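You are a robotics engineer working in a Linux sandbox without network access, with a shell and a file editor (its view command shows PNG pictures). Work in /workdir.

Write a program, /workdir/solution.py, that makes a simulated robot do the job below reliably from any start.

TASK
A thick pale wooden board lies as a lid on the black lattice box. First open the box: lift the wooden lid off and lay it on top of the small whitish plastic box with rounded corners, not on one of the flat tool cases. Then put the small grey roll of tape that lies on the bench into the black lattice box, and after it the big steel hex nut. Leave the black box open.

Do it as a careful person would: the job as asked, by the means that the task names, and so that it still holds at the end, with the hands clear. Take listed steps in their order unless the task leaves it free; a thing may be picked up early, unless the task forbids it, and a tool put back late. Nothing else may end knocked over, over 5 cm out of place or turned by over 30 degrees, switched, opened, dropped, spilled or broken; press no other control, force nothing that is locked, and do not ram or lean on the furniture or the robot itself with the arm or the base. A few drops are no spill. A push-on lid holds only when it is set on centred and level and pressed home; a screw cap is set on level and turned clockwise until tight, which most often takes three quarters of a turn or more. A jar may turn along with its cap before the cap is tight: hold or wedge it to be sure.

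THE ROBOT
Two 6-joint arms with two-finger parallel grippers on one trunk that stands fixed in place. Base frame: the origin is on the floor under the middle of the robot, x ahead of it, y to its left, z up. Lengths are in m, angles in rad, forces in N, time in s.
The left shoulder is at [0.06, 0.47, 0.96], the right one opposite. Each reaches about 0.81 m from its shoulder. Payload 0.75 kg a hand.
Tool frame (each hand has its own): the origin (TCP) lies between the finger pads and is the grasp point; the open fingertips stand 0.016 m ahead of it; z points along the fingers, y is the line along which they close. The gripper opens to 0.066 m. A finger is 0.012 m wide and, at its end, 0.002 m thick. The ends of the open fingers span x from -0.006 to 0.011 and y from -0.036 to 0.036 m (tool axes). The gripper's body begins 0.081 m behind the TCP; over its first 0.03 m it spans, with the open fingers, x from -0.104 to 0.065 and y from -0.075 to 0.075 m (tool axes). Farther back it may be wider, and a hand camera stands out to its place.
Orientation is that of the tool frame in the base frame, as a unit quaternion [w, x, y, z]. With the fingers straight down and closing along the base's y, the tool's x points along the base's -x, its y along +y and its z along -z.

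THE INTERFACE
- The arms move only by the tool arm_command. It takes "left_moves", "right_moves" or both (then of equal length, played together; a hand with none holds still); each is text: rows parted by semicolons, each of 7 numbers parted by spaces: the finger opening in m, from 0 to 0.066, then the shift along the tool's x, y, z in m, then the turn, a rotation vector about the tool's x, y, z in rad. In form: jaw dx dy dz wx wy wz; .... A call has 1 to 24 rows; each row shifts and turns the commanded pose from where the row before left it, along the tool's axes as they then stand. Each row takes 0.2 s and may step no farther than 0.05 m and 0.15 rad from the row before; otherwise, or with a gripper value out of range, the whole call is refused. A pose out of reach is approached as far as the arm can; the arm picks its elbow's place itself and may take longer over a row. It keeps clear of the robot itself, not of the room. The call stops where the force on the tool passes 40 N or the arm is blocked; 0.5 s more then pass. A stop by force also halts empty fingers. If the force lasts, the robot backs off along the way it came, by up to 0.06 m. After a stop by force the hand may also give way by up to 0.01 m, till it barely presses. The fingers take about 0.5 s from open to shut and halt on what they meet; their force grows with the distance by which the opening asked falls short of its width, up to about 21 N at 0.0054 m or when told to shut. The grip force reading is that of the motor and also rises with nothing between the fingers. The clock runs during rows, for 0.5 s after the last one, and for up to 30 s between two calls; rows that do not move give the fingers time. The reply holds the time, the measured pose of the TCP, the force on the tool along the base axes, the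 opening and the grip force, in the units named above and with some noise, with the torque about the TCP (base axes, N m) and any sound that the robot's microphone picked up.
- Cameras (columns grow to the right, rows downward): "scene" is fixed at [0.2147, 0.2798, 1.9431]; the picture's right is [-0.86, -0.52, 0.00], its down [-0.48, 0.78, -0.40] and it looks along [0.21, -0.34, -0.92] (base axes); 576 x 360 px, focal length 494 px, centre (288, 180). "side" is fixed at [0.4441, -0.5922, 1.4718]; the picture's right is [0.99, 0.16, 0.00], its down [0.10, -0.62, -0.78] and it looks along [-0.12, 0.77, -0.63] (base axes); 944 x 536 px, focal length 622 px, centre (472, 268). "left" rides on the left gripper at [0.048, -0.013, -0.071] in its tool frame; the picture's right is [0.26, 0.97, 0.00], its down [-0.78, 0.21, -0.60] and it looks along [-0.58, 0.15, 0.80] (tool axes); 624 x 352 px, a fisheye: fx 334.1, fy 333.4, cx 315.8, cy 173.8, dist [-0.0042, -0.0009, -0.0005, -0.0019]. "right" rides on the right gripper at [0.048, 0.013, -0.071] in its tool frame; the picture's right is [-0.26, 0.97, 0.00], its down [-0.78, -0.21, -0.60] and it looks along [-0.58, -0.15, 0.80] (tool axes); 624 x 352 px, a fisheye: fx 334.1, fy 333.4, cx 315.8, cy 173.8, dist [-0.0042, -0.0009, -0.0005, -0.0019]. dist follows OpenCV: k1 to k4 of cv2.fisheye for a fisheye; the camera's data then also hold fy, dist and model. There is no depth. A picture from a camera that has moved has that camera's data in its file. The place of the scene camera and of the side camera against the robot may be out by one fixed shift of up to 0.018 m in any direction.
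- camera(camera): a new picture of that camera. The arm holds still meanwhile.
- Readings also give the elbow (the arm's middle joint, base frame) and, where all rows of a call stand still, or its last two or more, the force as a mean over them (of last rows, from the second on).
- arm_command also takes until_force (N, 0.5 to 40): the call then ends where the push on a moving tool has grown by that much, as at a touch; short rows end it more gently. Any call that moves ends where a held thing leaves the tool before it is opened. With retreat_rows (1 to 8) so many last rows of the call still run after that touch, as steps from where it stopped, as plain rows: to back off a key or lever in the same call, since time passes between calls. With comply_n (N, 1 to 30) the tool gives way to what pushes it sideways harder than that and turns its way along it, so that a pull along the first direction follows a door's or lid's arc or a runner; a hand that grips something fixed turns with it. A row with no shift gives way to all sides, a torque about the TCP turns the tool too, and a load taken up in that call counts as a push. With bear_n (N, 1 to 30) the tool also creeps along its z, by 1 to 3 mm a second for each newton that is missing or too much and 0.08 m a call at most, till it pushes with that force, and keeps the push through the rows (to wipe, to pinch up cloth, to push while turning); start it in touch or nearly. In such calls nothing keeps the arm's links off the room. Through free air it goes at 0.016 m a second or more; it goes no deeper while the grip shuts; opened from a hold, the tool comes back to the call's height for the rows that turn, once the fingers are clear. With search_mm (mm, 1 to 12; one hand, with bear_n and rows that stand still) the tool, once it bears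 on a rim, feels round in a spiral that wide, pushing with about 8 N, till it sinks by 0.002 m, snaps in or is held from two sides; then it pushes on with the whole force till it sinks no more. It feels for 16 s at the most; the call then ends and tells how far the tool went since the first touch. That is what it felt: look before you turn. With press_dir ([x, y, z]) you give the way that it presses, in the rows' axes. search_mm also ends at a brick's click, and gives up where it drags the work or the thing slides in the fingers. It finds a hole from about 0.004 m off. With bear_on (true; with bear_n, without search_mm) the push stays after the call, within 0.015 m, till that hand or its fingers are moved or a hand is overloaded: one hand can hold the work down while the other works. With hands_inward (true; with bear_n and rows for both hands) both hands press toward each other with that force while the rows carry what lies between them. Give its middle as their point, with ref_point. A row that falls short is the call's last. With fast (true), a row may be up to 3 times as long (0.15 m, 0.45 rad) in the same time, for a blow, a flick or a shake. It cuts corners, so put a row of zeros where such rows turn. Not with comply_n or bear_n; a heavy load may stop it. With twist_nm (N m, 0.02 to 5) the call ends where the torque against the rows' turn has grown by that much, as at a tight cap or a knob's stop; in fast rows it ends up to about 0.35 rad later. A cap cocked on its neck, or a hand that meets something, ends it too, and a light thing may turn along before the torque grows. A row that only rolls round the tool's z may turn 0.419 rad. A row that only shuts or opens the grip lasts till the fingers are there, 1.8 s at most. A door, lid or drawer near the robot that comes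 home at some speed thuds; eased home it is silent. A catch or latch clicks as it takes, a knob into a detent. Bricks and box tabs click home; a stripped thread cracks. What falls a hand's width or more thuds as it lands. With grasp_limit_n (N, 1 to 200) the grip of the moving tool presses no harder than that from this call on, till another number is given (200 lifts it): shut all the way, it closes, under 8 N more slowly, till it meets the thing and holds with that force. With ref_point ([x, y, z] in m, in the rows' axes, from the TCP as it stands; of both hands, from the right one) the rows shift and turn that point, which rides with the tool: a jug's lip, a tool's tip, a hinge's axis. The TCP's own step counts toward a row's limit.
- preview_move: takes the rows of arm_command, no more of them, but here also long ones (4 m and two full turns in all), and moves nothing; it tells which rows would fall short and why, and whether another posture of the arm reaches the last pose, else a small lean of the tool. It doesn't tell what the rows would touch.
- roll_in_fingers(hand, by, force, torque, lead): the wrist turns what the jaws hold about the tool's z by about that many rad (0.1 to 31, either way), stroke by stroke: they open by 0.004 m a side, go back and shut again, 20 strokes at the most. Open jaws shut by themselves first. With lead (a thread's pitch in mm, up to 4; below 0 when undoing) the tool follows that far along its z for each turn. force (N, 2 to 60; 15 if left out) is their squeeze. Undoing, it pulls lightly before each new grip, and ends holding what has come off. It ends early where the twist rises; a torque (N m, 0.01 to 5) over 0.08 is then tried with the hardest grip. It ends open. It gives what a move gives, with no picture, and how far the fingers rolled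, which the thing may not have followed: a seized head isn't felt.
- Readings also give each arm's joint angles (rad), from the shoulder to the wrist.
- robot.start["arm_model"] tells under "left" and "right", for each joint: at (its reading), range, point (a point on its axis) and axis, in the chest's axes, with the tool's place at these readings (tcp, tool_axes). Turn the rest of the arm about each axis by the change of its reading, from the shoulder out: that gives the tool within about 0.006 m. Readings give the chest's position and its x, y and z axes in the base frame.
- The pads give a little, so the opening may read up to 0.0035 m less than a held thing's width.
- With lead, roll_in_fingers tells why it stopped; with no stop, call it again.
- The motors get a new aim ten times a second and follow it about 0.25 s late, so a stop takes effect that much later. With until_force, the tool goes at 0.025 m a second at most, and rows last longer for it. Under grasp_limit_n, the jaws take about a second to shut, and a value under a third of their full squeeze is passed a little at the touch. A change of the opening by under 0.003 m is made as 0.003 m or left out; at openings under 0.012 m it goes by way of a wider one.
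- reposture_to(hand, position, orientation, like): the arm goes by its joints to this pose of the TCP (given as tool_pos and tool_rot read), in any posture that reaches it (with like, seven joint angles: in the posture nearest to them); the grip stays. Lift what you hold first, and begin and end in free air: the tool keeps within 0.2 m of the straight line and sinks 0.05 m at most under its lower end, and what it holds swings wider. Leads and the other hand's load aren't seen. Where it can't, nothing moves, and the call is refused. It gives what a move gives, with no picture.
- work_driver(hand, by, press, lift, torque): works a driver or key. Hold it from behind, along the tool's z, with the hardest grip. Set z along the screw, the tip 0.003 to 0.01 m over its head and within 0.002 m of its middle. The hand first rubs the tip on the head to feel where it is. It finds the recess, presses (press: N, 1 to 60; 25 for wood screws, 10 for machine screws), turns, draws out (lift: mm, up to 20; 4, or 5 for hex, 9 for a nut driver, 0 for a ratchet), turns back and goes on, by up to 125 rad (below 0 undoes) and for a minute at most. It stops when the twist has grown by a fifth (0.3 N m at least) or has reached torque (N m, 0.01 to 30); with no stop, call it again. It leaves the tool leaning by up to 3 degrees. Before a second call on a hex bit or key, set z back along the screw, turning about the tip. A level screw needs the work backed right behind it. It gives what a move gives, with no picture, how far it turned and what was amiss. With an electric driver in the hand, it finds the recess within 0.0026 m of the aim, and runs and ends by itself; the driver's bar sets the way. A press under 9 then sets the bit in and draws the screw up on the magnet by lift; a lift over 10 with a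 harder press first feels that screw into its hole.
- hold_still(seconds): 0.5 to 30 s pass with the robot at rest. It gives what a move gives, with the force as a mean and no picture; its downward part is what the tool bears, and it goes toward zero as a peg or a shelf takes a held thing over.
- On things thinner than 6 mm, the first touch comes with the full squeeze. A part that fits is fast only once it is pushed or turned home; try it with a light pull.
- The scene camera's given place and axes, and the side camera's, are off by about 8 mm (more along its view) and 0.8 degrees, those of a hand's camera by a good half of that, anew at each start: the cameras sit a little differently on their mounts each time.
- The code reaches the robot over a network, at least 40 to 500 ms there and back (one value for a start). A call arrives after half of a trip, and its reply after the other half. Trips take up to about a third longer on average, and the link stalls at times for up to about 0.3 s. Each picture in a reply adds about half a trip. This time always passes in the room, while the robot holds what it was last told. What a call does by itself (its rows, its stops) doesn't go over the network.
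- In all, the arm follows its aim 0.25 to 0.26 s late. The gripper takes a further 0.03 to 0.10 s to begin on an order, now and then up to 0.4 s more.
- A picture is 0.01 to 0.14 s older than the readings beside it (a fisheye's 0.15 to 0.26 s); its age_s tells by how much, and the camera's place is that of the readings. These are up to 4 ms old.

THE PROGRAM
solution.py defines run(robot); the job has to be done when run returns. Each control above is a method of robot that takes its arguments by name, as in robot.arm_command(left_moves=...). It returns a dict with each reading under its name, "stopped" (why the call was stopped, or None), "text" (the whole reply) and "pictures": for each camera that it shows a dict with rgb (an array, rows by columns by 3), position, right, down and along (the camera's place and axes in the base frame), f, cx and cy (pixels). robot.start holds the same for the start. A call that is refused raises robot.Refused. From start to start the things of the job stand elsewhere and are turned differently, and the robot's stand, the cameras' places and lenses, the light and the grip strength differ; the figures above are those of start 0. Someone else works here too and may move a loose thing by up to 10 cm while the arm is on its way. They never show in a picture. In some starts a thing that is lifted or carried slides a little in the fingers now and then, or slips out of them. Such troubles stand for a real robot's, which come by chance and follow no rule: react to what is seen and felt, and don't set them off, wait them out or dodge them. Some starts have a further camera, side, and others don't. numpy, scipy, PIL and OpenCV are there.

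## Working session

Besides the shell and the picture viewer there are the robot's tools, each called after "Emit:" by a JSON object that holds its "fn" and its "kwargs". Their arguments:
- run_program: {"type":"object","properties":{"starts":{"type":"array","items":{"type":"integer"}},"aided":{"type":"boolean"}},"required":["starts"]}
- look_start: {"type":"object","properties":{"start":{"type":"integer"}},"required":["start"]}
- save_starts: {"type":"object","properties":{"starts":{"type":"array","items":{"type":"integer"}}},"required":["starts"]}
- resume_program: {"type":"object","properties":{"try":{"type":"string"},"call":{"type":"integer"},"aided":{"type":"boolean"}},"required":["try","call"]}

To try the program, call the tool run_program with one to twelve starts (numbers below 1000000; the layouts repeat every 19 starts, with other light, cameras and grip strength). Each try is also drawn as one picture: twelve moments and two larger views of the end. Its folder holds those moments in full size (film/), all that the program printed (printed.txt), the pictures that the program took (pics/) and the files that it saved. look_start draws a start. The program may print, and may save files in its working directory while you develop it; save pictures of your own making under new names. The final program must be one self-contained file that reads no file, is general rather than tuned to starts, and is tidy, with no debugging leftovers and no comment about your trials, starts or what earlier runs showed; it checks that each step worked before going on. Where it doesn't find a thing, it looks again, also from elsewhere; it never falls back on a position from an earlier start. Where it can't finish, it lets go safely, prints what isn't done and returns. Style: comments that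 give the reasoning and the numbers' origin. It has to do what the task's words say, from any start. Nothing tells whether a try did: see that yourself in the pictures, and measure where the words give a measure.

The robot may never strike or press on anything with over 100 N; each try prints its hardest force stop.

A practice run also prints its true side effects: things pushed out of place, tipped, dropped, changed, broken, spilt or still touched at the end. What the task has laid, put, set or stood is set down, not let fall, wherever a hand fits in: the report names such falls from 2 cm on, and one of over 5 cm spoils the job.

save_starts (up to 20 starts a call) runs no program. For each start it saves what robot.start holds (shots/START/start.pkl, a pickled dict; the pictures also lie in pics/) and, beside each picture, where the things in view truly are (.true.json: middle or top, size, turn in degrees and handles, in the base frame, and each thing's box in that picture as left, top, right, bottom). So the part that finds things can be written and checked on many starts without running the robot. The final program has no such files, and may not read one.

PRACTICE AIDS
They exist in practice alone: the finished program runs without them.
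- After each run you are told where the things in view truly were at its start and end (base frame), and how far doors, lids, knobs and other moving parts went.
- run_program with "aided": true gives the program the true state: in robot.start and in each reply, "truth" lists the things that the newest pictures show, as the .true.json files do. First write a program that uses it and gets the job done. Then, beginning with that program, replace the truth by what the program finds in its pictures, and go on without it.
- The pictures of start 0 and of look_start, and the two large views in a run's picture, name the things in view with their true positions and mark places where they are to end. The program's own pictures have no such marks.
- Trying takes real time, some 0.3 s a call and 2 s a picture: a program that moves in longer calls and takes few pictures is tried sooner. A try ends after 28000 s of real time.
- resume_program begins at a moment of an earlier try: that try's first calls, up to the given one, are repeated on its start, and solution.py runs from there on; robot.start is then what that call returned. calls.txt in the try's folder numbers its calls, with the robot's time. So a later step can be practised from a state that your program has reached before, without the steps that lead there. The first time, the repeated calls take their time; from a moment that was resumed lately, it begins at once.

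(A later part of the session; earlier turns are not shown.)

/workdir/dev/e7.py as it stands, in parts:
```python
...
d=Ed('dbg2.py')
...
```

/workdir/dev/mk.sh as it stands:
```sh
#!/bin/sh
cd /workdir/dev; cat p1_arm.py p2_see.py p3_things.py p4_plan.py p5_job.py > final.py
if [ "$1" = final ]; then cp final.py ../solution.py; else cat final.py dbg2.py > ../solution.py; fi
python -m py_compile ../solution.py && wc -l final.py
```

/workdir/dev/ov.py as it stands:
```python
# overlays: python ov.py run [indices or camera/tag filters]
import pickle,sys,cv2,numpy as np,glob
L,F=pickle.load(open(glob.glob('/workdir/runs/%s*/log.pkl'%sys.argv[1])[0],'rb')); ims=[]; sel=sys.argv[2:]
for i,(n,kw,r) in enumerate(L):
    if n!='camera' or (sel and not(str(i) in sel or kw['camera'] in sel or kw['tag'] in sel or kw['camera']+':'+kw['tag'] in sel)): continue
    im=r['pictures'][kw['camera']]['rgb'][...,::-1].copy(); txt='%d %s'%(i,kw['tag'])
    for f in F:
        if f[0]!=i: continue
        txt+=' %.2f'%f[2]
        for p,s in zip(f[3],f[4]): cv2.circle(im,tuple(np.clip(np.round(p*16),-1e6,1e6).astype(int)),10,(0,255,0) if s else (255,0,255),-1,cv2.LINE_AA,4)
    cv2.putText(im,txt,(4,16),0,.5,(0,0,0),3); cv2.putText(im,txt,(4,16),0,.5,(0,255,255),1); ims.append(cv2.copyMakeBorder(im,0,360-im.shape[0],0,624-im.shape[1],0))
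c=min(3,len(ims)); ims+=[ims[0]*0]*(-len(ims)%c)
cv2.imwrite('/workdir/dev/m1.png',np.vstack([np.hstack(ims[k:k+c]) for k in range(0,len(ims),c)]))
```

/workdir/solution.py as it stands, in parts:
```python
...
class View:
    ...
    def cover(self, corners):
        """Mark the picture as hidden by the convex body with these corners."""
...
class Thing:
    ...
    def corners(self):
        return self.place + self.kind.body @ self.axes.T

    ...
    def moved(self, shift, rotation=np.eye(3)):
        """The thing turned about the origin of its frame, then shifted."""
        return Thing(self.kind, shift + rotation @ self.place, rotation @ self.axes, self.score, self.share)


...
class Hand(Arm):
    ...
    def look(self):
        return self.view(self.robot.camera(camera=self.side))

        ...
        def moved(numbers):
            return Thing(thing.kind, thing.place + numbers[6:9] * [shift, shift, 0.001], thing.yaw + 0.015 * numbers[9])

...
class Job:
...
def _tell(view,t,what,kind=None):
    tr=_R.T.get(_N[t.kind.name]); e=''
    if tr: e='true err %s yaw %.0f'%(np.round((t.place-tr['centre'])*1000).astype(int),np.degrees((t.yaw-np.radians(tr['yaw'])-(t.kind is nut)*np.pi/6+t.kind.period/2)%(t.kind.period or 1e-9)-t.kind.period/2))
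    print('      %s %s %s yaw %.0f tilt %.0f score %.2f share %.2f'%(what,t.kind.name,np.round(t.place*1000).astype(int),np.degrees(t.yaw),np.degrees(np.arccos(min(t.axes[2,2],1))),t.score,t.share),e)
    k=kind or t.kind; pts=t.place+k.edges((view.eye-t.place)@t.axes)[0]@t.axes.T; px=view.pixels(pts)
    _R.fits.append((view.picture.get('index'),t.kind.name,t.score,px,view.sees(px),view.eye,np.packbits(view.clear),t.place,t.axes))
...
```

Emit:
{"fn": "run_program", "kwargs": {"starts": [114,115,116,117,118,120,121,205,208], "aided": true}}

```text
start 114: the program ran to its end; ended at 155 s after 71 calls; force stops 0; side effects: shelf board tipped; picture: runs/033_start114/film.png
truly, at the start (base frame, m): shelf board middle [0.52, 0.13, 0.92], turned 90.0 degrees; screw assortment box middle [0.459, -0.217, 0.855], turned -176.0 degrees; tape roll middle [0.39, 0.0, 0.827], turned 0.0 degrees; plastic basket middle [0.52, 0.13, 0.855], turned 0.0 degrees; hex nut middle [0.473, 0.012, 0.816], turned -152.0 degrees; bundled rag middle [0.359, -0.08, 0.827], turned 0.0 degrees; screwdriver middle [0.334, -0.211, 0.821], turned 80.0 degrees; bundled rain hat middle [0.502, 0.712, 0.856], turned 20.0 degrees; work glove middle [0.427, 0.483, 0.852], turned 100.0 degrees; work glove middle [0.408, 0.478, 0.824], turned 70.0 degrees; parts list sheet middle [0.42, 0.97, 0.81], its own corners [[0.327, 0.835, 0.81], [0.527, 0.845, 0.81], [0.513, 1.105, 0.81], [0.313, 1.095, 0.81]], 100% lying open; pump guide sheet middle [0.351, 0.214, 0.81], its own corners [[0.296, 0.12, 0.81], [0.416, 0.127, 0.81], [0.405, 0.307, 0.81], [0.285, 0.3, 0.811]], 100% lying open; bottle middle [0.67, 0.83, 0.875], turned 0.0 degrees; cardboard box middle [0.435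, -0.45, 0.91], turned 2.0 degrees; box middle [0.61, 0.99, 0.89], turned 5.0 degrees
truly, at the end (base frame, m): shelf board middle [0.463, -0.103, 0.88], turned 9.0 degrees; screw assortment box middle [0.458, -0.22, 0.855], turned -175.0 degrees; tape roll middle [0.39, 0.001, 0.827], turned 0.0 degrees; plastic basket middle [0.517, 0.13, 0.855], turned 0.0 degrees; hex nut middle [0.473, 0.012, 0.816], turned -152.0 degrees; cardboard box middle [0.435, -0.45, 0.91], turned 2.0 degrees; work glove middle [0.427, 0.483, 0.852], turned 100.0 degrees; work glove middle [0.408, 0.478, 0.824], turned 70.0 degrees; shopping bag middle [0.51, -0.705, 0.974]; hex bolt middle [0.348, 0.342, 0.817], turned 30.0 degrees; bundled rain hat middle [0.502, 0.712, 0.856], turned 20.0 degrees
FAULTS {'white': (3, 0.05, 0.06), 'drop tape': (1, 0, 0)}
Gave up, as the board is not to be seen. Not done: lay the lid on the white box; put the tape into the black box; put the nut into the black box; see that the lid has stayed on the white box.

start 115: the program ran to its end; ended at 307 s after 132 calls; force stops 0; side effects: none; picture: runs/033_start115/film.png
truly, at the start (base frame, m): shelf board middle [0.496, 0.167, 0.92], turned 89.0 degrees; screw assortment box middle [0.408, -0.162, 0.855], turned -176.0 degrees; tape roll middle [0.34, 0.05, 0.827], turned 0.0 degrees; plastic basket middle [0.496, 0.167, 0.855], turned -1.0 degrees; hex nut middle [0.269, 0.086, 0.816], turned 119.0 degrees; pump guide sheet middle [0.301, 0.264, 0.81], its own corners [[0.246, 0.17, 0.81], [0.366, 0.177, 0.81], [0.355, 0.357, 0.81], [0.235, 0.35, 0.811]], 100% lying open; screwdriver middle [0.284, -0.161, 0.821], turned 80.0 degrees; bundled rag middle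 [0.309, -0.03, 0.827], turned 0.0 degrees; hex bolt middle [0.298, 0.392, 0.817], turned 30.0 degrees; work glove middle [0.499, 0.328, 0.824], turned 92.0 degrees; cardboard box middle [0.385, -0.4, 0.91], turned 2.0 degrees; heater guide sheet middle [0.67, -0.12, 0.97], its own corners [[0.769, -0.212, 0.97], [0.781, -0.043, 0.97], [0.571, -0.028, 0.97], [0.559, -0.197, 0.97]], 100% lying open; work glove middle [0.377, 0.533, 0.852], turned 100.0 degrees; work glove middle [0.358, 0.528, 0.824], turned 70.0 degrees; screwdriver middle [0.71, 0.088, 0.821], turned -81.0 degrees
truly, at the end (base frame, m): shelf board middle [0.469, -0.141, 0.92], turned 1.0 degrees; screw assortment box middle [0.408, -0.161, 0.855], turned -176.0 degrees; tape roll middle [0.54, 0.151, 0.831], turned 31.0 degrees; plastic basket middle [0.494, 0.167, 0.855], turned -1.0 degrees; hex nut middle [0.462, 0.14, 0.82], turned 57.0 degrees; cardboard box middle [0.385, -0.4, 0.91], turned 2.0 degrees; work glove middle [0.377, 0.533, 0.852], turned 100.0 degrees; shopping bag middle [0.46, -0.655, 0.974]; work glove middle [0.358, 0.528, 0.824], turned 70.0 degrees; hex bolt middle [0.298, 0.392, 0.817], turned 30.0 degrees; bundled rain hat middle [0.452, 0.762, 0.856], turned 20.0 degrees; box middle [0.34, -0.835, 0.852], turned 6.0 degrees; pump guide sheet middle [0.301, 0.264, 0.81], its own corners [[0.246, 0.17, 0.81], [0.366, 0.177, 0.81], [0.355, 0.357, 0.81], [0.235, 0.35, 0.811]], 100% lying open
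truly, parts that move: plumbing cupboard door turns from 0 (shut) to 110 (open) degrees: 0 at the start, 0 to 0 on the way, 0 at the end
FAULTS {'white': (4, 0.08, 0), 'drop nut': (1, 0, 0), 'tape': (1, 0.02, 0.015)}
SLIP injected at [0.266  0.0807 0.9216]
Done: the lid lies on the white box, the tape and the nut in the black box.

start 116: the program ran to its end; ended at 298 s after 143 calls; force stops 0; side effects: tape roll x1 was dropped, not set down; tape roll was let fall 11 cm into its place; picture: runs/033_start116/film.png
truly, at the start (base frame, m): shelf board middle [0.47, 0.13, 0.92], turned 90.0 degrees; screw assortment box middle [0.455, -0.223, 0.855], turned 66.0 degrees; tape roll middle [0.34, 0.0, 0.827], turned 0.0 degrees; plastic basket middle [0.47, 0.13, 0.855], turned 0.0 degrees; hex nut middle [0.256, -0.002, 0.816], turned -114.0 degrees; bundled rain hat middle [0.452, 0.712, 0.856], turned 20.0 degrees; screwdriver middle [0.284, -0.211, 0.821], turned 80.0 degrees; bundled rag middle [0.309, -0.08, 0.827], turned 0.0 degrees; work glove middle [0.377, 0.483, 0.852], turned 100.0 degrees; cardboard box middle [0.385, -0.45, 0.91], turned 2.0 degrees; work glove middle [0.358, 0.478, 0.824], turned 70.0 degrees; parts list sheet middle [0.37, 0.97, 0.81], its own corners [[0.277, 0.835, 0.81], [0.477, 0.845, 0.81], [0.463, 1.105, 0.81], [0.263, 1.095, 0.81]], 100% lying open; heater guide sheet middle [0.67, -0.17, 0.97], its own corners [[0.769, -0.262, 0.97], [0.781, -0.093, 0.97], [0.571, -0.078, 0.97], [0.559, -0.247, 0.97]], 100% lying open; bottle middle [0.62, 0.83, 0.875], turned 0.0 degrees; box middle [0.56, 0.99, 0.89], turned 5.0 degrees; cardboard box middle [0.67, -0.17, 0.89], turned 0.0 degrees
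truly, at the end (base frame, m): shelf board middle [0.433, -0.215, 0.92], turned 91.0 degrees; screw assortment box middle [0.455, -0.223, 0.855], turned 66.0 degrees; tape roll middle [0.405, 0.096, 0.831], turned -110.0 degrees; plastic basket middle [0.47, 0.13, 0.855], turned 0.0 degrees; hex nut middle [0.493, 0.145, 0.82], turned 54.0 degrees; cardboard box middle [0.385, -0.45, 0.91], turned 2.0 degrees; work glove middle [0.377, 0.483, 0.852], turned 100.0 degrees; work glove middle [0.358, 0.478, 0.824], turned 70.0 degrees; shopping bag middle [0.46, -0.705, 0.974]; bundled rain hat middle [0.452, 0.712, 0.856], turned 20.0 degrees; hex bolt middle [0.298, 0.342, 0.817], turned 30.0 degrees
FAULTS {'lid': (1, -0.03, 0), 'dropin tape': (1, 0, 0), 'nut': (1, 0.0, 0.06)}
SLIP injected at [0.436  0.1118 0.9539]
Done: the lid lies on the white box, the tape and the nut in the black box.

start 117: the program ran to its end; ended at 344 s after 139 calls; force stops 0; side effects: none; picture: runs/033_start117/film.png
truly, at the start (base frame, m): shelf board middle [0.481, 0.127, 0.92], turned -168.0 degrees; screw assortment box middle [0.458, -0.156, 0.855], turned -107.0 degrees; tape roll middle [0.34, 0.05, 0.827], turned 0.0 degrees; plastic basket middle [0.481, 0.127, 0.855], turned 102.0 degrees; hex nut middle [0.329, 0.154, 0.816], turned 177.0 degrees; screwdriver middle [0.284, -0.161, 0.821], turned 80.0 degrees; bundled rag middle [0.309, -0.03, 0.827], turned 0.0 degrees; pump guide sheet middle [0.301, 0.264, 0.81], its own corners [[0.246, 0.17, 0.81], [0.366, 0.177, 0.81], [0.355, 0.357, 0.81], [0.235, 0.35, 0.811]], 100% lying open; cardboard box middle [0.385, -0.4, 0.91], turned 2.0 degrees; hex bolt middle [0.298, 0.392, 0.817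], turned 30.0 degrees; heater guide sheet middle [0.67, -0.12, 0.97], its own corners [[0.769, -0.212, 0.97], [0.781, -0.043, 0.97], [0.571, -0.028, 0.97], [0.559, -0.197, 0.97]], 100% lying open; work glove middle [0.499, 0.328, 0.824], turned 92.0 degrees; cardboard box middle [0.67, -0.12, 0.89], turned 0.0 degrees
truly, at the end (base frame, m): shelf board middle [0.44, -0.15, 0.92], turned -170.0 degrees; screw assortment box middle [0.457, -0.156, 0.855], turned -107.0 degrees; tape roll middle [0.502, 0.092, 0.831], turned -4.0 degrees; plastic basket middle [0.48, 0.129, 0.855], turned 102.0 degrees; hex nut middle [0.443, 0.152, 0.82], turned -22.0 degrees; cardboard box middle [0.385, -0.4, 0.91], turned 2.0 degrees; work glove middle [0.377, 0.533, 0.852], turned 100.0 degrees; shopping bag middle [0.46, -0.655, 0.974]; work glove middle [0.358, 0.528, 0.824], turned 70.0 degrees; hex bolt middle [0.298, 0.392, 0.817], turned 30.0 degrees; bundled rain hat middle [0.452, 0.762, 0.856], turned 20.0 degrees; box middle [0.34, -0.835, 0.852], turned 6.0 degrees
FAULTS {'white': (3, -0.07, 0.03), 'basket': (1, 0.04, 0.0), 'drop tape': (1, 0, 0)}
SLIP injected at [0.3163 0.0634 0.9351]
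Done: the lid lies on the white box, the tape and the nut in the black box.

start 118: the program ran to its end; ended at 301 s after 140 calls; force stops 0; side effects: none; picture: runs/033_start118/film.png
truly, at the start (base frame, m): shelf board middle [0.52, 0.13, 0.92], turned 90.0 degrees; screw assortment box middle [0.543, -0.051, 0.855], turned -87.0 degrees; tape roll middle [0.39, 0.0, 0.827], turned 0.0 degrees; plastic basket middle [0.52, 0.13, 0.855], turned 0.0 degrees; hex nut middle [0.329, 0.049, 0.816], turned -82.0 degrees; bundled rag middle [0.359, -0.08, 0.827], turned 0.0 degrees; pump guide sheet middle [0.351, 0.214, 0.81], its own corners [[0.296, 0.12, 0.81], [0.416, 0.127, 0.81], [0.405, 0.307, 0.81], [0.285, 0.3, 0.811]], 100% lying open; screwdriver middle [0.334, -0.211, 0.821], turned 80.0 degrees; hex bolt middle [0.348, 0.342, 0.817], turned 30.0 degrees; work glove middle [0.549, 0.278, 0.824], turned 92.0 degrees; work glove middle [0.427, 0.483, 0.852], turned 100.0 degrees; work glove middle [0.408, 0.478, 0.824], turned 70.0 degrees
truly, at the end (base frame, m): shelf board middle [0.529, -0.052, 0.92], turned 94.0 degrees; screw assortment box middle [0.542, -0.051, 0.855], turned -87.0 degrees; tape roll middle [0.48, 0.109, 0.831], turned -82.0 degrees; plastic basket middle [0.517, 0.13, 0.855], turned 0.0 degrees; hex nut middle [0.534, 0.147, 0.827], turned -3.0 degrees; cardboard box middle [0.435, -0.45, 0.91], turned 2.0 degrees; work glove middle [0.427, 0.483, 0.852], turned 100.0 degrees; work glove middle [0.408, 0.478, 0.824], turned 70.0 degrees; shopping bag middle [0.51, -0.705, 0.974]; bundled rain hat middle [0.502, 0.712, 0.856], turned 20.0 degrees; hex bolt middle [0.348, 0.342, 0.817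], turned 30.0 degrees
truly, parts that move: plumbing cupboard door turns from 0 (shut) to 110 (open) degrees: 0 at the start, 0 to 0 on the way, 0 at the end
FAULTS {'pinch': (1, -0.03, 0.02), 'tape': (1, -0.05, 0.05), 'dropin nut': (1, 0, 0)}
SLIP injected at [0.5095 0.1604 0.9464]
Gave up, as the nut is not to be seen. Not done: put the nut into the black box; see that the lid has stayed on the white box.

start 120: the program ran to its end; ended at 387 s after 153 calls; force stops 0; side effects: none; picture: runs/033_start120/film.png
truly, at the start (base frame, m): shelf board middle [0.536, 0.118, 0.92], turned 2.0 degrees; screw assortment box middle [0.502, -0.117, 0.855], turned -92.0 degrees; tape roll middle [0.39, 0.05, 0.827], turned 0.0 degrees; plastic basket middle [0.536, 0.118, 0.855], turned -88.0 degrees; hex nut middle [0.311, 0.128, 0.816], turned 68.0 degrees; screwdriver middle [0.334, -0.161, 0.821], turned 80.0 degrees; bundled rag middle [0.359, -0.03, 0.827], turned 0.0 degrees; pump guide sheet middle [0.351, 0.264, 0.81], its own corners [[0.296, 0.17, 0.81], [0.416, 0.177, 0.81], [0.405, 0.357, 0.81], [0.285, 0.35, 0.811]], 100% lying open; hex bolt middle [0.348, 0.392, 0.817], turned 30.0 degrees; cardboard box middle [0.435, -0.4, 0.91], turned 2.0 degrees; work glove middle [0.549, 0.328, 0.824], turned 92.0 degrees; work glove middle [0.427, 0.533, 0.852], turned 100.0 degrees; work glove middle [0.408, 0.528, 0.824], turned 70.0 degrees
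truly, at the end (base frame, m): shelf board middle [0.479, -0.11, 0.92], turned 21.0 degrees; screw assortment box middle [0.501, -0.117, 0.855], turned -92.0 degrees; tape roll middle [0.559, 0.167, 0.831], turned 90.0 degrees; plastic basket middle [0.536, 0.12, 0.855], turned -89.0 degrees; hex nut middle [0.508, 0.121, 0.82], turned -29.0 degrees; work glove middle [0.427, 0.533, 0.852], turned 100.0 degrees; cardboard box middle [0.435, -0.4, 0.91], turned 2.0 degrees; work glove middle [0.408, 0.528, 0.824], turned 70.0 degrees; shopping bag middle [0.51, -0.655, 0.974]; hex bolt middle [0.348, 0.392, 0.817], turned 30.0 degrees
truly, parts that move: plumbing cupboard door turns from 0 (shut) to 110 (open) degrees: 0 at the start, 0 to 0 on the way, 0 at the end
FAULTS {'drop lid': (1, 0, 0), 'basket': (1, -0.02, 0.06)}
SLIP injected at [0.486  0.2369 0.9899]
The lid has left the fingers.
Done: the lid lies on the white box, the tape and the nut in the black box.

start 121: the program ran to its end; ended at 335 s after 147 calls; force stops 0; side effects: none; picture: runs/033_start121/film.png
truly, at the start (base frame, m): shelf board middle [0.52, 0.18, 0.92], turned 90.0 degrees; screw assortment box middle [0.506, -0.143, 0.855], turned -96.0 degrees; tape roll middle [0.39, 0.05, 0.827], turned 0.0 degrees; plastic basket middle [0.52, 0.18, 0.855], turned 0.0 degrees; hex nut middle [0.366, 0.124, 0.816], turned -173.0 degrees; bundled rag middle [0.359, -0.03, 0.827], turned 0.0 degrees; screwdriver middle [0.334, -0.161, 0.821], turned 80.0 degrees; pump guide sheet middle [0.351, 0.264, 0.81], its own corners [[0.296, 0.17, 0.81], [0.416, 0.177, 0.81], [0.405, 0.357, 0.81], [0.285, 0.35, 0.811]], 100% lying open; hex bolt middle [0.348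, 0.392, 0.817], turned 30.0 degrees; cardboard box middle [0.435, -0.4, 0.91], turned 2.0 degrees; work glove middle [0.549, 0.328, 0.824], turned 92.0 degrees; work glove middle [0.427, 0.533, 0.852], turned 100.0 degrees
truly, at the end (base frame, m): shelf board middle [0.484, -0.084, 0.92], turned 95.0 degrees; screw assortment box middle [0.506, -0.143, 0.855], turned -96.0 degrees; tape roll middle [0.467, 0.164, 0.831], turned -148.0 degrees; plastic basket middle [0.52, 0.18, 0.855], turned 0.0 degrees; hex nut middle [0.551, 0.169, 0.82], turned -119.0 degrees; cardboard box middle [0.435, -0.4, 0.91], turned 2.0 degrees; work glove middle [0.427, 0.533, 0.852], turned 100.0 degrees; work glove middle [0.408, 0.528, 0.824], turned 70.0 degrees; shopping bag middle [0.51, -0.655, 0.974]; hex bolt middle [0.348, 0.392, 0.817], turned 30.0 degrees; bundled rain hat middle [0.502, 0.762, 0.856], turned 20.0 degrees
FAULTS {'white': (5, 0, 0.06), 'drop tape': (1, 0, 0), 'drop nut': (1, 0, 0)}
SLIP injected at [0.3601 0.0564 0.9395]
SLIP injected at [0.3361 0.1022 0.9185]
Done: the lid lies on the white box, the tape and the nut in the black box.

start 205: the program ran to its end; ended at 259 s after 125 calls; force stops 0; side effects: tape roll x1 was dropped, not set down; tape roll was let fall 10 cm into its place; picture: runs/033_start205/film.png
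truly, at the start (base frame, m): shelf board middle [0.57, 0.13, 0.92], turned 90.0 degrees; screw assortment box middle [0.548, -0.225, 0.855], turned 149.0 degrees; tape roll middle [0.44, 0.0, 0.827], turned 0.0 degrees; plastic basket middle [0.57, 0.13, 0.855], turned 0.0 degrees; hex nut middle [0.415, 0.064, 0.816], turned -160.0 degrees; bundled rag middle [0.409, -0.08, 0.827], turned 0.0 degrees; screwdriver middle [0.384, -0.211, 0.821], turned 80.0 degrees; pump guide sheet middle [0.401, 0.214, 0.81], its own corners [[0.346, 0.12, 0.81], [0.466, 0.127, 0.81], [0.455, 0.307, 0.81], [0.335, 0.3, 0.811]], 100% lying open; hex bolt middle [0.398, 0.342, 0.817], turned 30.0 degrees; work glove middle [0.599, 0.278, 0.824], turned 92.0 degrees; work glove middle [0.477, 0.483, 0.852], turned 100.0 degrees; cardboard box middle [0.485, -0.45, 0.91], turned 2.0 degrees; work glove middle [0.458, 0.478, 0.824], turned 70.0 degrees
truly, at the end (base frame, m): shelf board middle [0.522, -0.202, 0.92], turned 77.0 degrees; screw assortment box middle [0.548, -0.225, 0.855], turned 149.0 degrees; tape roll middle [0.616, 0.098, 0.831], turned 74.0 degrees; plastic basket middle [0.574, 0.13, 0.855], turned 1.0 degrees; hex nut middle [0.562, 0.121, 0.82], turned 173.0 degrees; cardboard box middle [0.485, -0.45, 0.91], turned 2.0 degrees; work glove middle [0.477, 0.483, 0.852], turned 100.0 degrees; work glove middle [0.458, 0.478, 0.824], turned 70.0 degrees; hex bolt middle [0.398, 0.342, 0.817], turned 30.0 degrees; shopping bag middle [0.56, -0.705, 0.974]
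FAULTS {'basket': (1, -0.03, -0.02), 'dropin tape': (1, 0, 0)}
SLIP injected at [0.5609 0.1008 0.9581]
Done: the lid lies on the white box, the tape and the nut in the black box.

start 208: the program ran to its end; ended at 263 s after 107 calls; force stops 3, the hardest at 40 N; side effects: shelf board tipped; shelf board was dropped, not set down; shelf board was let fall 8 cm into its place; picture: runs/033_start208/film.png
truly, at the start (base frame, m): shelf board middle [0.47, 0.13, 0.92], turned 90.0 degrees; screw assortment box middle [0.435, -0.149, 0.855], turned 82.0 degrees; tape roll middle [0.34, 0.0, 0.827], turned 0.0 degrees; plastic basket middle [0.47, 0.13, 0.855], turned 0.0 degrees; hex nut middle [0.279, 0.094, 0.816], turned -120.0 degrees; bundled rag middle [0.309, -0.08, 0.827], turned 0.0 degrees; pump guide sheet middle [0.301, 0.214, 0.81], its own corners [[0.246, 0.12, 0.81], [0.366, 0.127, 0.81], [0.355, 0.307, 0.81], [0.235, 0.3, 0.811]], 100% lying open; screwdriver middle [0.284, -0.211, 0.821], turned 80.0 degrees; hex bolt middle [0.298, 0.342, 0.817], turned 30.0 degrees; work glove middle [0.499, 0.278, 0.824], turned 92.0 degrees; work glove middle [0.377, 0.483, 0.852], turned 100.0 degrees; work glove middle [0.358, 0.478, 0.824], turned 70.0 degrees; heater guide sheet middle [0.67, -0.17, 0.97], its own corners [[0.769, -0.262, 0.97], [0.781, -0.093, 0.97], [0.571, -0.078, 0.97], [0.559, -0.247, 0.97]], 100% lying open; cardboard box middle [0.385, -0.45, 0.91], turned 2.0 degrees
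truly, at the end (base frame, m): shelf board middle [0.534, -0.17, 0.88], turned 89.0 degrees; screw assortment box middle [0.401, -0.118, 0.855], turned 94.0 degrees; tape roll middle [0.34, 0.0, 0.827], turned 0.0 degrees; plastic basket middle [0.467, 0.13, 0.855], turned 0.0 degrees; hex nut middle [0.279, 0.094, 0.816], turned -120.0 degrees; cardboard box middle [0.385, -0.45, 0.91], turned 2.0 degrees; work glove middle [0.377, 0.483, 0.852], turned 100.0 degrees; work glove middle [0.358, 0.478, 0.824], turned 70.0 degrees; shopping bag middle [0.46, -0.705, 0.974]; bundled rain hat middle [0.452, 0.712, 0.856], turned 20.0 degrees; hex bolt middle [0.298, 0.342, 0.817], turned 30.0 degrees
FAULTS {'white': (3, 0.09, -0.03), 'nut': (1, 0.02, -0.015), 'drop tape': (1, 0, 0)}
left arm stopped: stopped in row 3 (left hand): the force on the tool passed its limit at 40 N (the readings are from after the stop); the commanded pose is now the measured one
left arm stopped: stopped in row 3 (left hand): the force on the tool passed its limit at 40 N (the readings are from after the stop); the commanded pose is now the measured one
left arm stopped: stopped in row 5 (left hand): the force on the tool passed its limit at 40 N (the readings are from after the stop); the commanded pose is now the measured one
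Gave up, as the board is not to be seen. Not done: lay the lid on the white box; put the tape into the black box; put the nut into the black box; see that the lid has stayed on the white box.
```

```bash
cd /workdir/dev; for s in 114 208 115; do python ov.py 033_start$s watch_lid; python -c "
import cv2,numpy as np
a=cv2.imread('m1.png'); t=[a[y:y+360,x:x+576] for y in range(0,a.shape[0],360) for x in range(0,a.shape[1],624)][1:5]; cv2.imwrite('m_$s.png',cv2.resize(np.hstack(t),None,fx=.85,fy=.85,interpolation=cv2.INTER_AREA))"; grep -A2 "scene watch_lid" ../runs/033_start$s/log.txt | grep "white box \[" | grep locate | cut -c1-130; echo; done; python -c "
import cv2,numpy as np
cv2.imwrite('m1.png',np.vstack([cv2.imread('m_%d.png'%s) for s in (114,208,115)]))"; rm m_*.png
```

```text
      locate(next 0.56) white box [ 454 -220  853] yaw 4 tilt 0 score 0.63 share 1.00 true err [-5 -3 -2] yaw -0
      locate(next 0.46) white box [ 455 -221  854] yaw 4 tilt 0 score 0.61 share 0.74 true err [-4 -4 -1] yaw -0
      locate(next 0.41) white box [ 504 -159  855] yaw 4 tilt 0 score 0.42 share 0.00 true err [45 58  0] yaw -0
      locate(next 0.42) white box [ 432 -203  857] yaw 95 tilt 0 score 0.48 share 0.49 true err [-27  14   2] yaw -89
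      locate(next 0.43) white box [ 433 -206  855] yaw 96 tilt 0 score 0.45 share 0.41 true err [-26  11   0] yaw -88

      locate(next 0.46) white box [ 439 -140  860] yaw 83 tilt 0 score 0.67 share 1.00 true err [4 9 5] yaw 1
      locate(next 0.45) white box [ 439 -140  857] yaw 82 tilt 0 score 0.48 share 0.52 true err [4 9 2] yaw 0
      locate(next 0.41) white box [ 522 -163  848] yaw 85 tilt 0 score 0.42 share 0.17 true err [ 87 -14  -7] yaw 3
      locate(next 0.40) white box [ 528 -170  855] yaw 83 tilt 0 score 0.42 share 0.00 true err [ 93 -21   0] yaw 1
      locate(next 0.38) white box [ 528 -170  855] yaw 83 tilt 0 score 0.42 share 0.00 true err [ 93 -20   0] yaw 1

      locate(next 0.48) white box [ 407 -154  857] yaw 3 tilt 0 score 0.63 share 1.00 true err [-1  8  2] yaw -1
      locate(next 0.48) white box [ 408 -154  855] yaw 4 tilt 0 score 0.64 share 1.00 true err [0 8 0] yaw -0
      locate(next 0.45) white box [ 408 -152  857] yaw 4 tilt 0 score 0.48 share 0.59 true err [ 0 10  2] yaw -0
      locate(next 0.44) white box [ 408 -153  857] yaw 4 tilt 0 score 0.45 share 0.45 true err [0 9 2] yaw -0
      locate(next 0.42) white box [ 407 -152  858] yaw 4 tilt 0 score 0.45 share 0.42 true err [-1 10  3] yaw 0
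```

View /workdir/dev/m1.png

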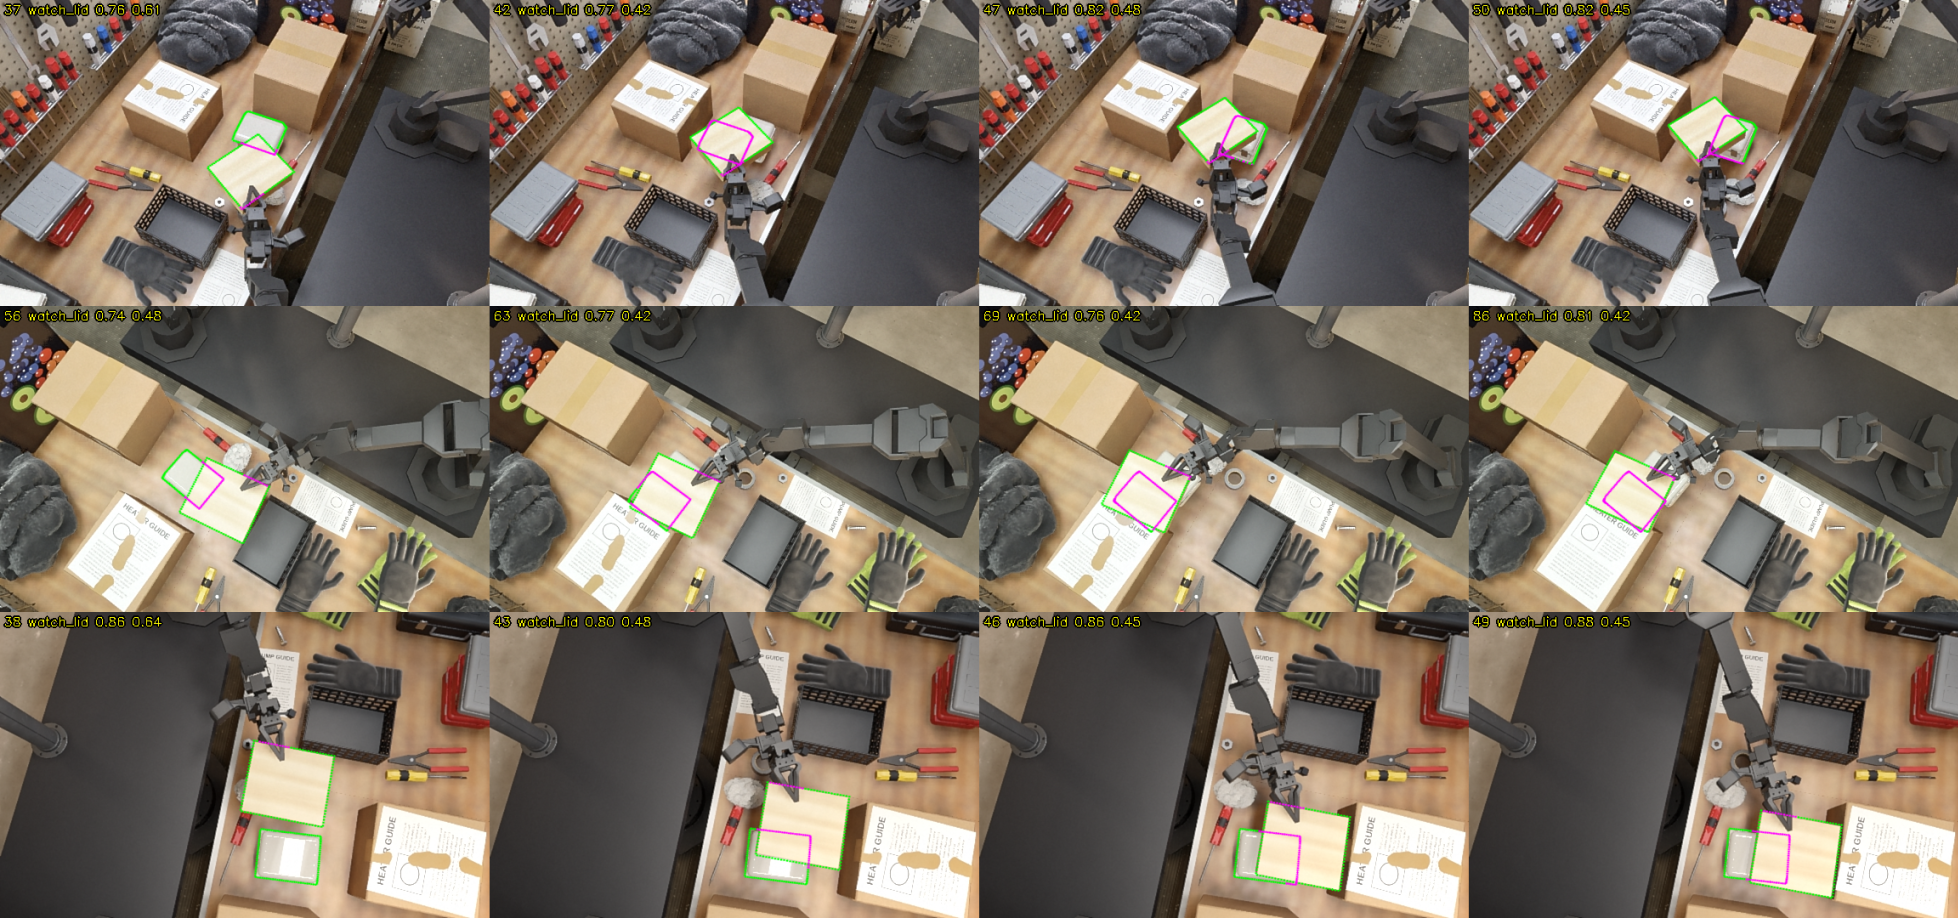

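```bash
cd /workdir/dev; cat > inj2.py <<'E'

_wl=Job.watch_lid
def watch_lid(s,hold,error,stand):
    e,t=_wl(s,hold,error,stand); v=s.left.look(); v.cover(hold.moved(s.left.place,s.left.axes).corners()); _tell(v,t.moved(e),'expected'); return e,t
Job.watch_lid=watch_lid
E
./mk.sh; cat inj2.py >> ../solution.py
```

```text
1424 final.py
```

Emit:
{"fn": "run_program", "kwargs": {"starts": [205,208,125,130], "aided": true}}

```text
start 205: the program ran to its end; ended at 261 s after 127 calls; force stops 0; side effects: none; picture: runs/034_start205/film.png
truly, at the start (base frame, m): shelf board middle [0.57, 0.13, 0.92], turned 90.0 degrees; screw assortment box middle [0.548, -0.225, 0.855], turned 149.0 degrees; tape roll middle [0.44, 0.0, 0.827], turned 0.0 degrees; plastic basket middle [0.57, 0.13, 0.855], turned 0.0 degrees; hex nut middle [0.415, 0.064, 0.816], turned -160.0 degrees; bundled rag middle [0.409, -0.08, 0.827], turned 0.0 degrees; screwdriver middle [0.384, -0.211, 0.821], turned 80.0 degrees; pump guide sheet middle [0.401, 0.214, 0.81], its own corners [[0.346, 0.12, 0.81], [0.466, 0.127, 0.81], [0.455, 0.307, 0.81], [0.335, 0.3, 0.811]], 100% lying open; hex bolt middle [0.398, 0.342, 0.817], turned 30.0 degrees; work glove middle [0.599, 0.278, 0.824], turned 92.0 degrees; work glove middle [0.477, 0.483, 0.852], turned 100.0 degrees; cardboard box middle [0.485, -0.45, 0.91], turned 2.0 degrees; work glove middle [0.458, 0.478, 0.824], turned 70.0 degrees
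truly, at the end (base frame, m): shelf board middle [0.518, -0.203, 0.92], turned 81.0 degrees; screw assortment box middle [0.548, -0.225, 0.855], turned 149.0 degrees; tape roll middle [0.607, 0.138, 0.831], turned 51.0 degrees; plastic basket middle [0.569, 0.13, 0.855], turned 0.0 degrees; hex nut middle [0.514, 0.129, 0.82], turned 31.0 degrees; cardboard box middle [0.485, -0.45, 0.91], turned 2.0 degrees; work glove middle [0.477, 0.483, 0.852], turned 100.0 degrees; work glove middle [0.458, 0.478, 0.824], turned 70.0 degrees; hex bolt middle [0.398, 0.342, 0.817], turned 30.0 degrees; shopping bag middle [0.56, -0.705, 0.974]
Done: the lid lies on the white box, the tape and the nut in the black box.

start 208: the program ran to its end; ended at 339 s after 133 calls; force stops 0; side effects: none; picture: runs/034_start208/film.png
truly, at the start (base frame, m): shelf board middle [0.47, 0.13, 0.92], turned 90.0 degrees; screw assortment box middle [0.435, -0.149, 0.855], turned 82.0 degrees; tape roll middle [0.34, 0.0, 0.827], turned 0.0 degrees; plastic basket middle [0.47, 0.13, 0.855], turned 0.0 degrees; hex nut middle [0.279, 0.094, 0.816], turned -120.0 degrees; bundled rag middle [0.309, -0.08, 0.827], turned 0.0 degrees; pump guide sheet middle [0.301, 0.214, 0.81], its own corners [[0.246, 0.12, 0.81], [0.366, 0.127, 0.81], [0.355, 0.307, 0.81], [0.235, 0.3, 0.811]], 100% lying open; screwdriver middle [0.284, -0.211, 0.821], turned 80.0 degrees; hex bolt middle [0.298, 0.342, 0.817], turned 30.0 degrees; work glove middle [0.499, 0.278, 0.824], turned 92.0 degrees; work glove middle [0.377, 0.483, 0.852], turned 100.0 degrees; work glove middle [0.358, 0.478, 0.824], turned 70.0 degrees; heater guide sheet middle [0.67, -0.17, 0.97],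 its own corners [[0.769, -0.262, 0.97], [0.781, -0.093, 0.97], [0.571, -0.078, 0.97], [0.559, -0.247, 0.97]], 100% lying open; cardboard box middle [0.385, -0.45, 0.91], turned 2.0 degrees
truly, at the end (base frame, m): shelf board middle [0.414, -0.144, 0.92], turned 96.0 degrees; screw assortment box middle [0.435, -0.149, 0.855], turned 82.0 degrees; tape roll middle [0.509, 0.145, 0.831], turned 61.0 degrees; plastic basket middle [0.465, 0.13, 0.855], turned 0.0 degrees; hex nut middle [0.432, 0.114, 0.82], turned -47.0 degrees; cardboard box middle [0.385, -0.45, 0.91], turned 2.0 degrees; work glove middle [0.377, 0.483, 0.852], turned 100.0 degrees; work glove middle [0.358, 0.478, 0.824], turned 70.0 degrees; shopping bag middle [0.46, -0.705, 0.974]; bundled rain hat middle [0.452, 0.712, 0.856], turned 20.0 degrees; hex bolt middle [0.298, 0.342, 0.817], turned 30.0 degrees
truly, parts that move: plumbing cupboard door turns from 0 (shut) to 110 (open) degrees: 0 at the start, 0 to 0 on the way, 0 at the end
Done: the lid lies on the white box, the tape and the nut in the black box.

start 125: the program ran to its end; ended at 296 s after 127 calls; force stops 0; side effects: none; picture: runs/034_start125/film.png
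truly, at the start (base frame, m): shelf board middle [0.52, 0.18, 0.92], turned 90.0 degrees; screw assortment box middle [0.494, -0.009, 0.855], turned -84.0 degrees; tape roll middle [0.39, 0.05, 0.827], turned 0.0 degrees; plastic basket middle [0.52, 0.18, 0.855], turned 0.0 degrees; hex nut middle [0.318, 0.06, 0.816], turned -70.0 degrees; bundled rag middle [0.359, -0.03, 0.827], turned 0.0 degrees; pump guide sheet middle [0.351, 0.264, 0.81], its own corners [[0.296, 0.17, 0.81], [0.416, 0.177, 0.81], [0.405, 0.357, 0.81], [0.285, 0.35, 0.811]], 100% lying open; screwdriver middle [0.334, -0.161, 0.821], turned 80.0 degrees; hex bolt middle [0.348, 0.392, 0.817], turned 30.0 degrees; work glove middle [0.549, 0.328, 0.824], turned 92.0 degrees; work glove middle [0.427, 0.533, 0.852], turned 100.0 degrees; work glove middle [0.408, 0.528, 0.824], turned 70.0 degrees; cardboard box middle [0.435, -0.4, 0.91], turned 2.0 degrees
truly, at the end (base frame, m): shelf board middle [0.479, -0.011, 0.92], turned 80.0 degrees; screw assortment box middle [0.493, -0.009, 0.855], turned -85.0 degrees; tape roll middle [0.469, 0.185, 0.831], turned -118.0 degrees; plastic basket middle [0.518, 0.18, 0.855], turned 0.0 degrees; hex nut middle [0.541, 0.18, 0.82], turned 47.0 degrees; cardboard box middle [0.435, -0.4, 0.91], turned 2.0 degrees; work glove middle [0.427, 0.533, 0.852], turned 100.0 degrees; work glove middle [0.408, 0.528, 0.824], turned 70.0 degrees; shopping bag middle [0.51, -0.655, 0.974]; hex bolt middle [0.348, 0.392, 0.817], turned 30.0 degrees; bundled rain hat middle [0.502, 0.762, 0.856], turned 20.0 degrees
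truly, parts that move: plumbing cupboard door turns from 0 (shut) to 110 (open) degrees: 0 at the start, 0 to 0 on the way, 0 at the end
Done: the lid lies on the white box, the tape and the nut in the black box.

start 130: the program ran to its end; ended at 290 s after 142 calls; force stops 0; side effects: none; picture: runs/034_start130/film.png
truly, at the start (base frame, m): shelf board middle [0.47, 0.18, 0.92], turned 90.0 degrees; screw assortment box middle [0.454, -0.052, 0.855], turned 8.0 degrees; tape roll middle [0.34, 0.05, 0.827], turned 0.0 degrees; plastic basket middle [0.47, 0.18, 0.855], turned 0.0 degrees; hex nut middle [0.408, 0.054, 0.816], turned 86.0 degrees; bundled rag middle [0.309, -0.03, 0.827], turned 0.0 degrees; screwdriver middle [0.284, -0.161, 0.821], turned 80.0 degrees; pump guide sheet middle [0.301, 0.264, 0.81], its own corners [[0.246, 0.17, 0.81], [0.366, 0.177, 0.81], [0.355, 0.357, 0.81], [0.235, 0.35, 0.811]], 100% lying open; hex bolt middle [0.298, 0.392, 0.817], turned 30.0 degrees; work glove middle [0.499, 0.328, 0.824], turned 92.0 degrees; work glove middle [0.377, 0.533, 0.852], turned 100.0 degrees; work glove middle [0.358, 0.528, 0.824], turned 70.0 degrees; cardboard box middle [0.385, -0.4, 0.91], turned 2.0 degrees; heater guide sheet middle [0.67, -0.12, 0.97], its own corners [[0.769, -0.212, 0.97], [0.781, -0.043, 0.97], [0.571, -0.028, 0.97], [0.559, -0.197, 0.97]], 100% lying open; cardboard box middle [0.67, -0.12, 0.89], turned 0.0 degrees; screwdriver middle [0.71, 0.088, 0.821], turned -81.0 degrees
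truly, at the end (base frame, m): shelf board middle [0.423, -0.077, 0.92], turned 97.0 degrees; screw assortment box middle [0.454, -0.052, 0.855], turned 8.0 degrees; tape roll middle [0.521, 0.184, 0.831], turned 57.0 degrees; plastic basket middle [0.468, 0.18, 0.855], turned 0.0 degrees; hex nut middle [0.436, 0.188, 0.82], turned 39.0 degrees; cardboard box middle [0.385, -0.4, 0.91], turned 2.0 degrees; work glove middle [0.377, 0.533, 0.852], turned 100.0 degrees; shopping bag middle [0.46, -0.655, 0.974]; work glove middle [0.358, 0.528, 0.824], turned 70.0 degrees; hex bolt middle [0.298, 0.392, 0.817], turned 30.0 degrees; bundled rain hat middle [0.452, 0.762, 0.856], turned 20.0 degrees; box middle [0.34, -0.835, 0.852], turned 6.0 degrees
Done: the lid lies on the white box, the tape and the nut in the black box.
```

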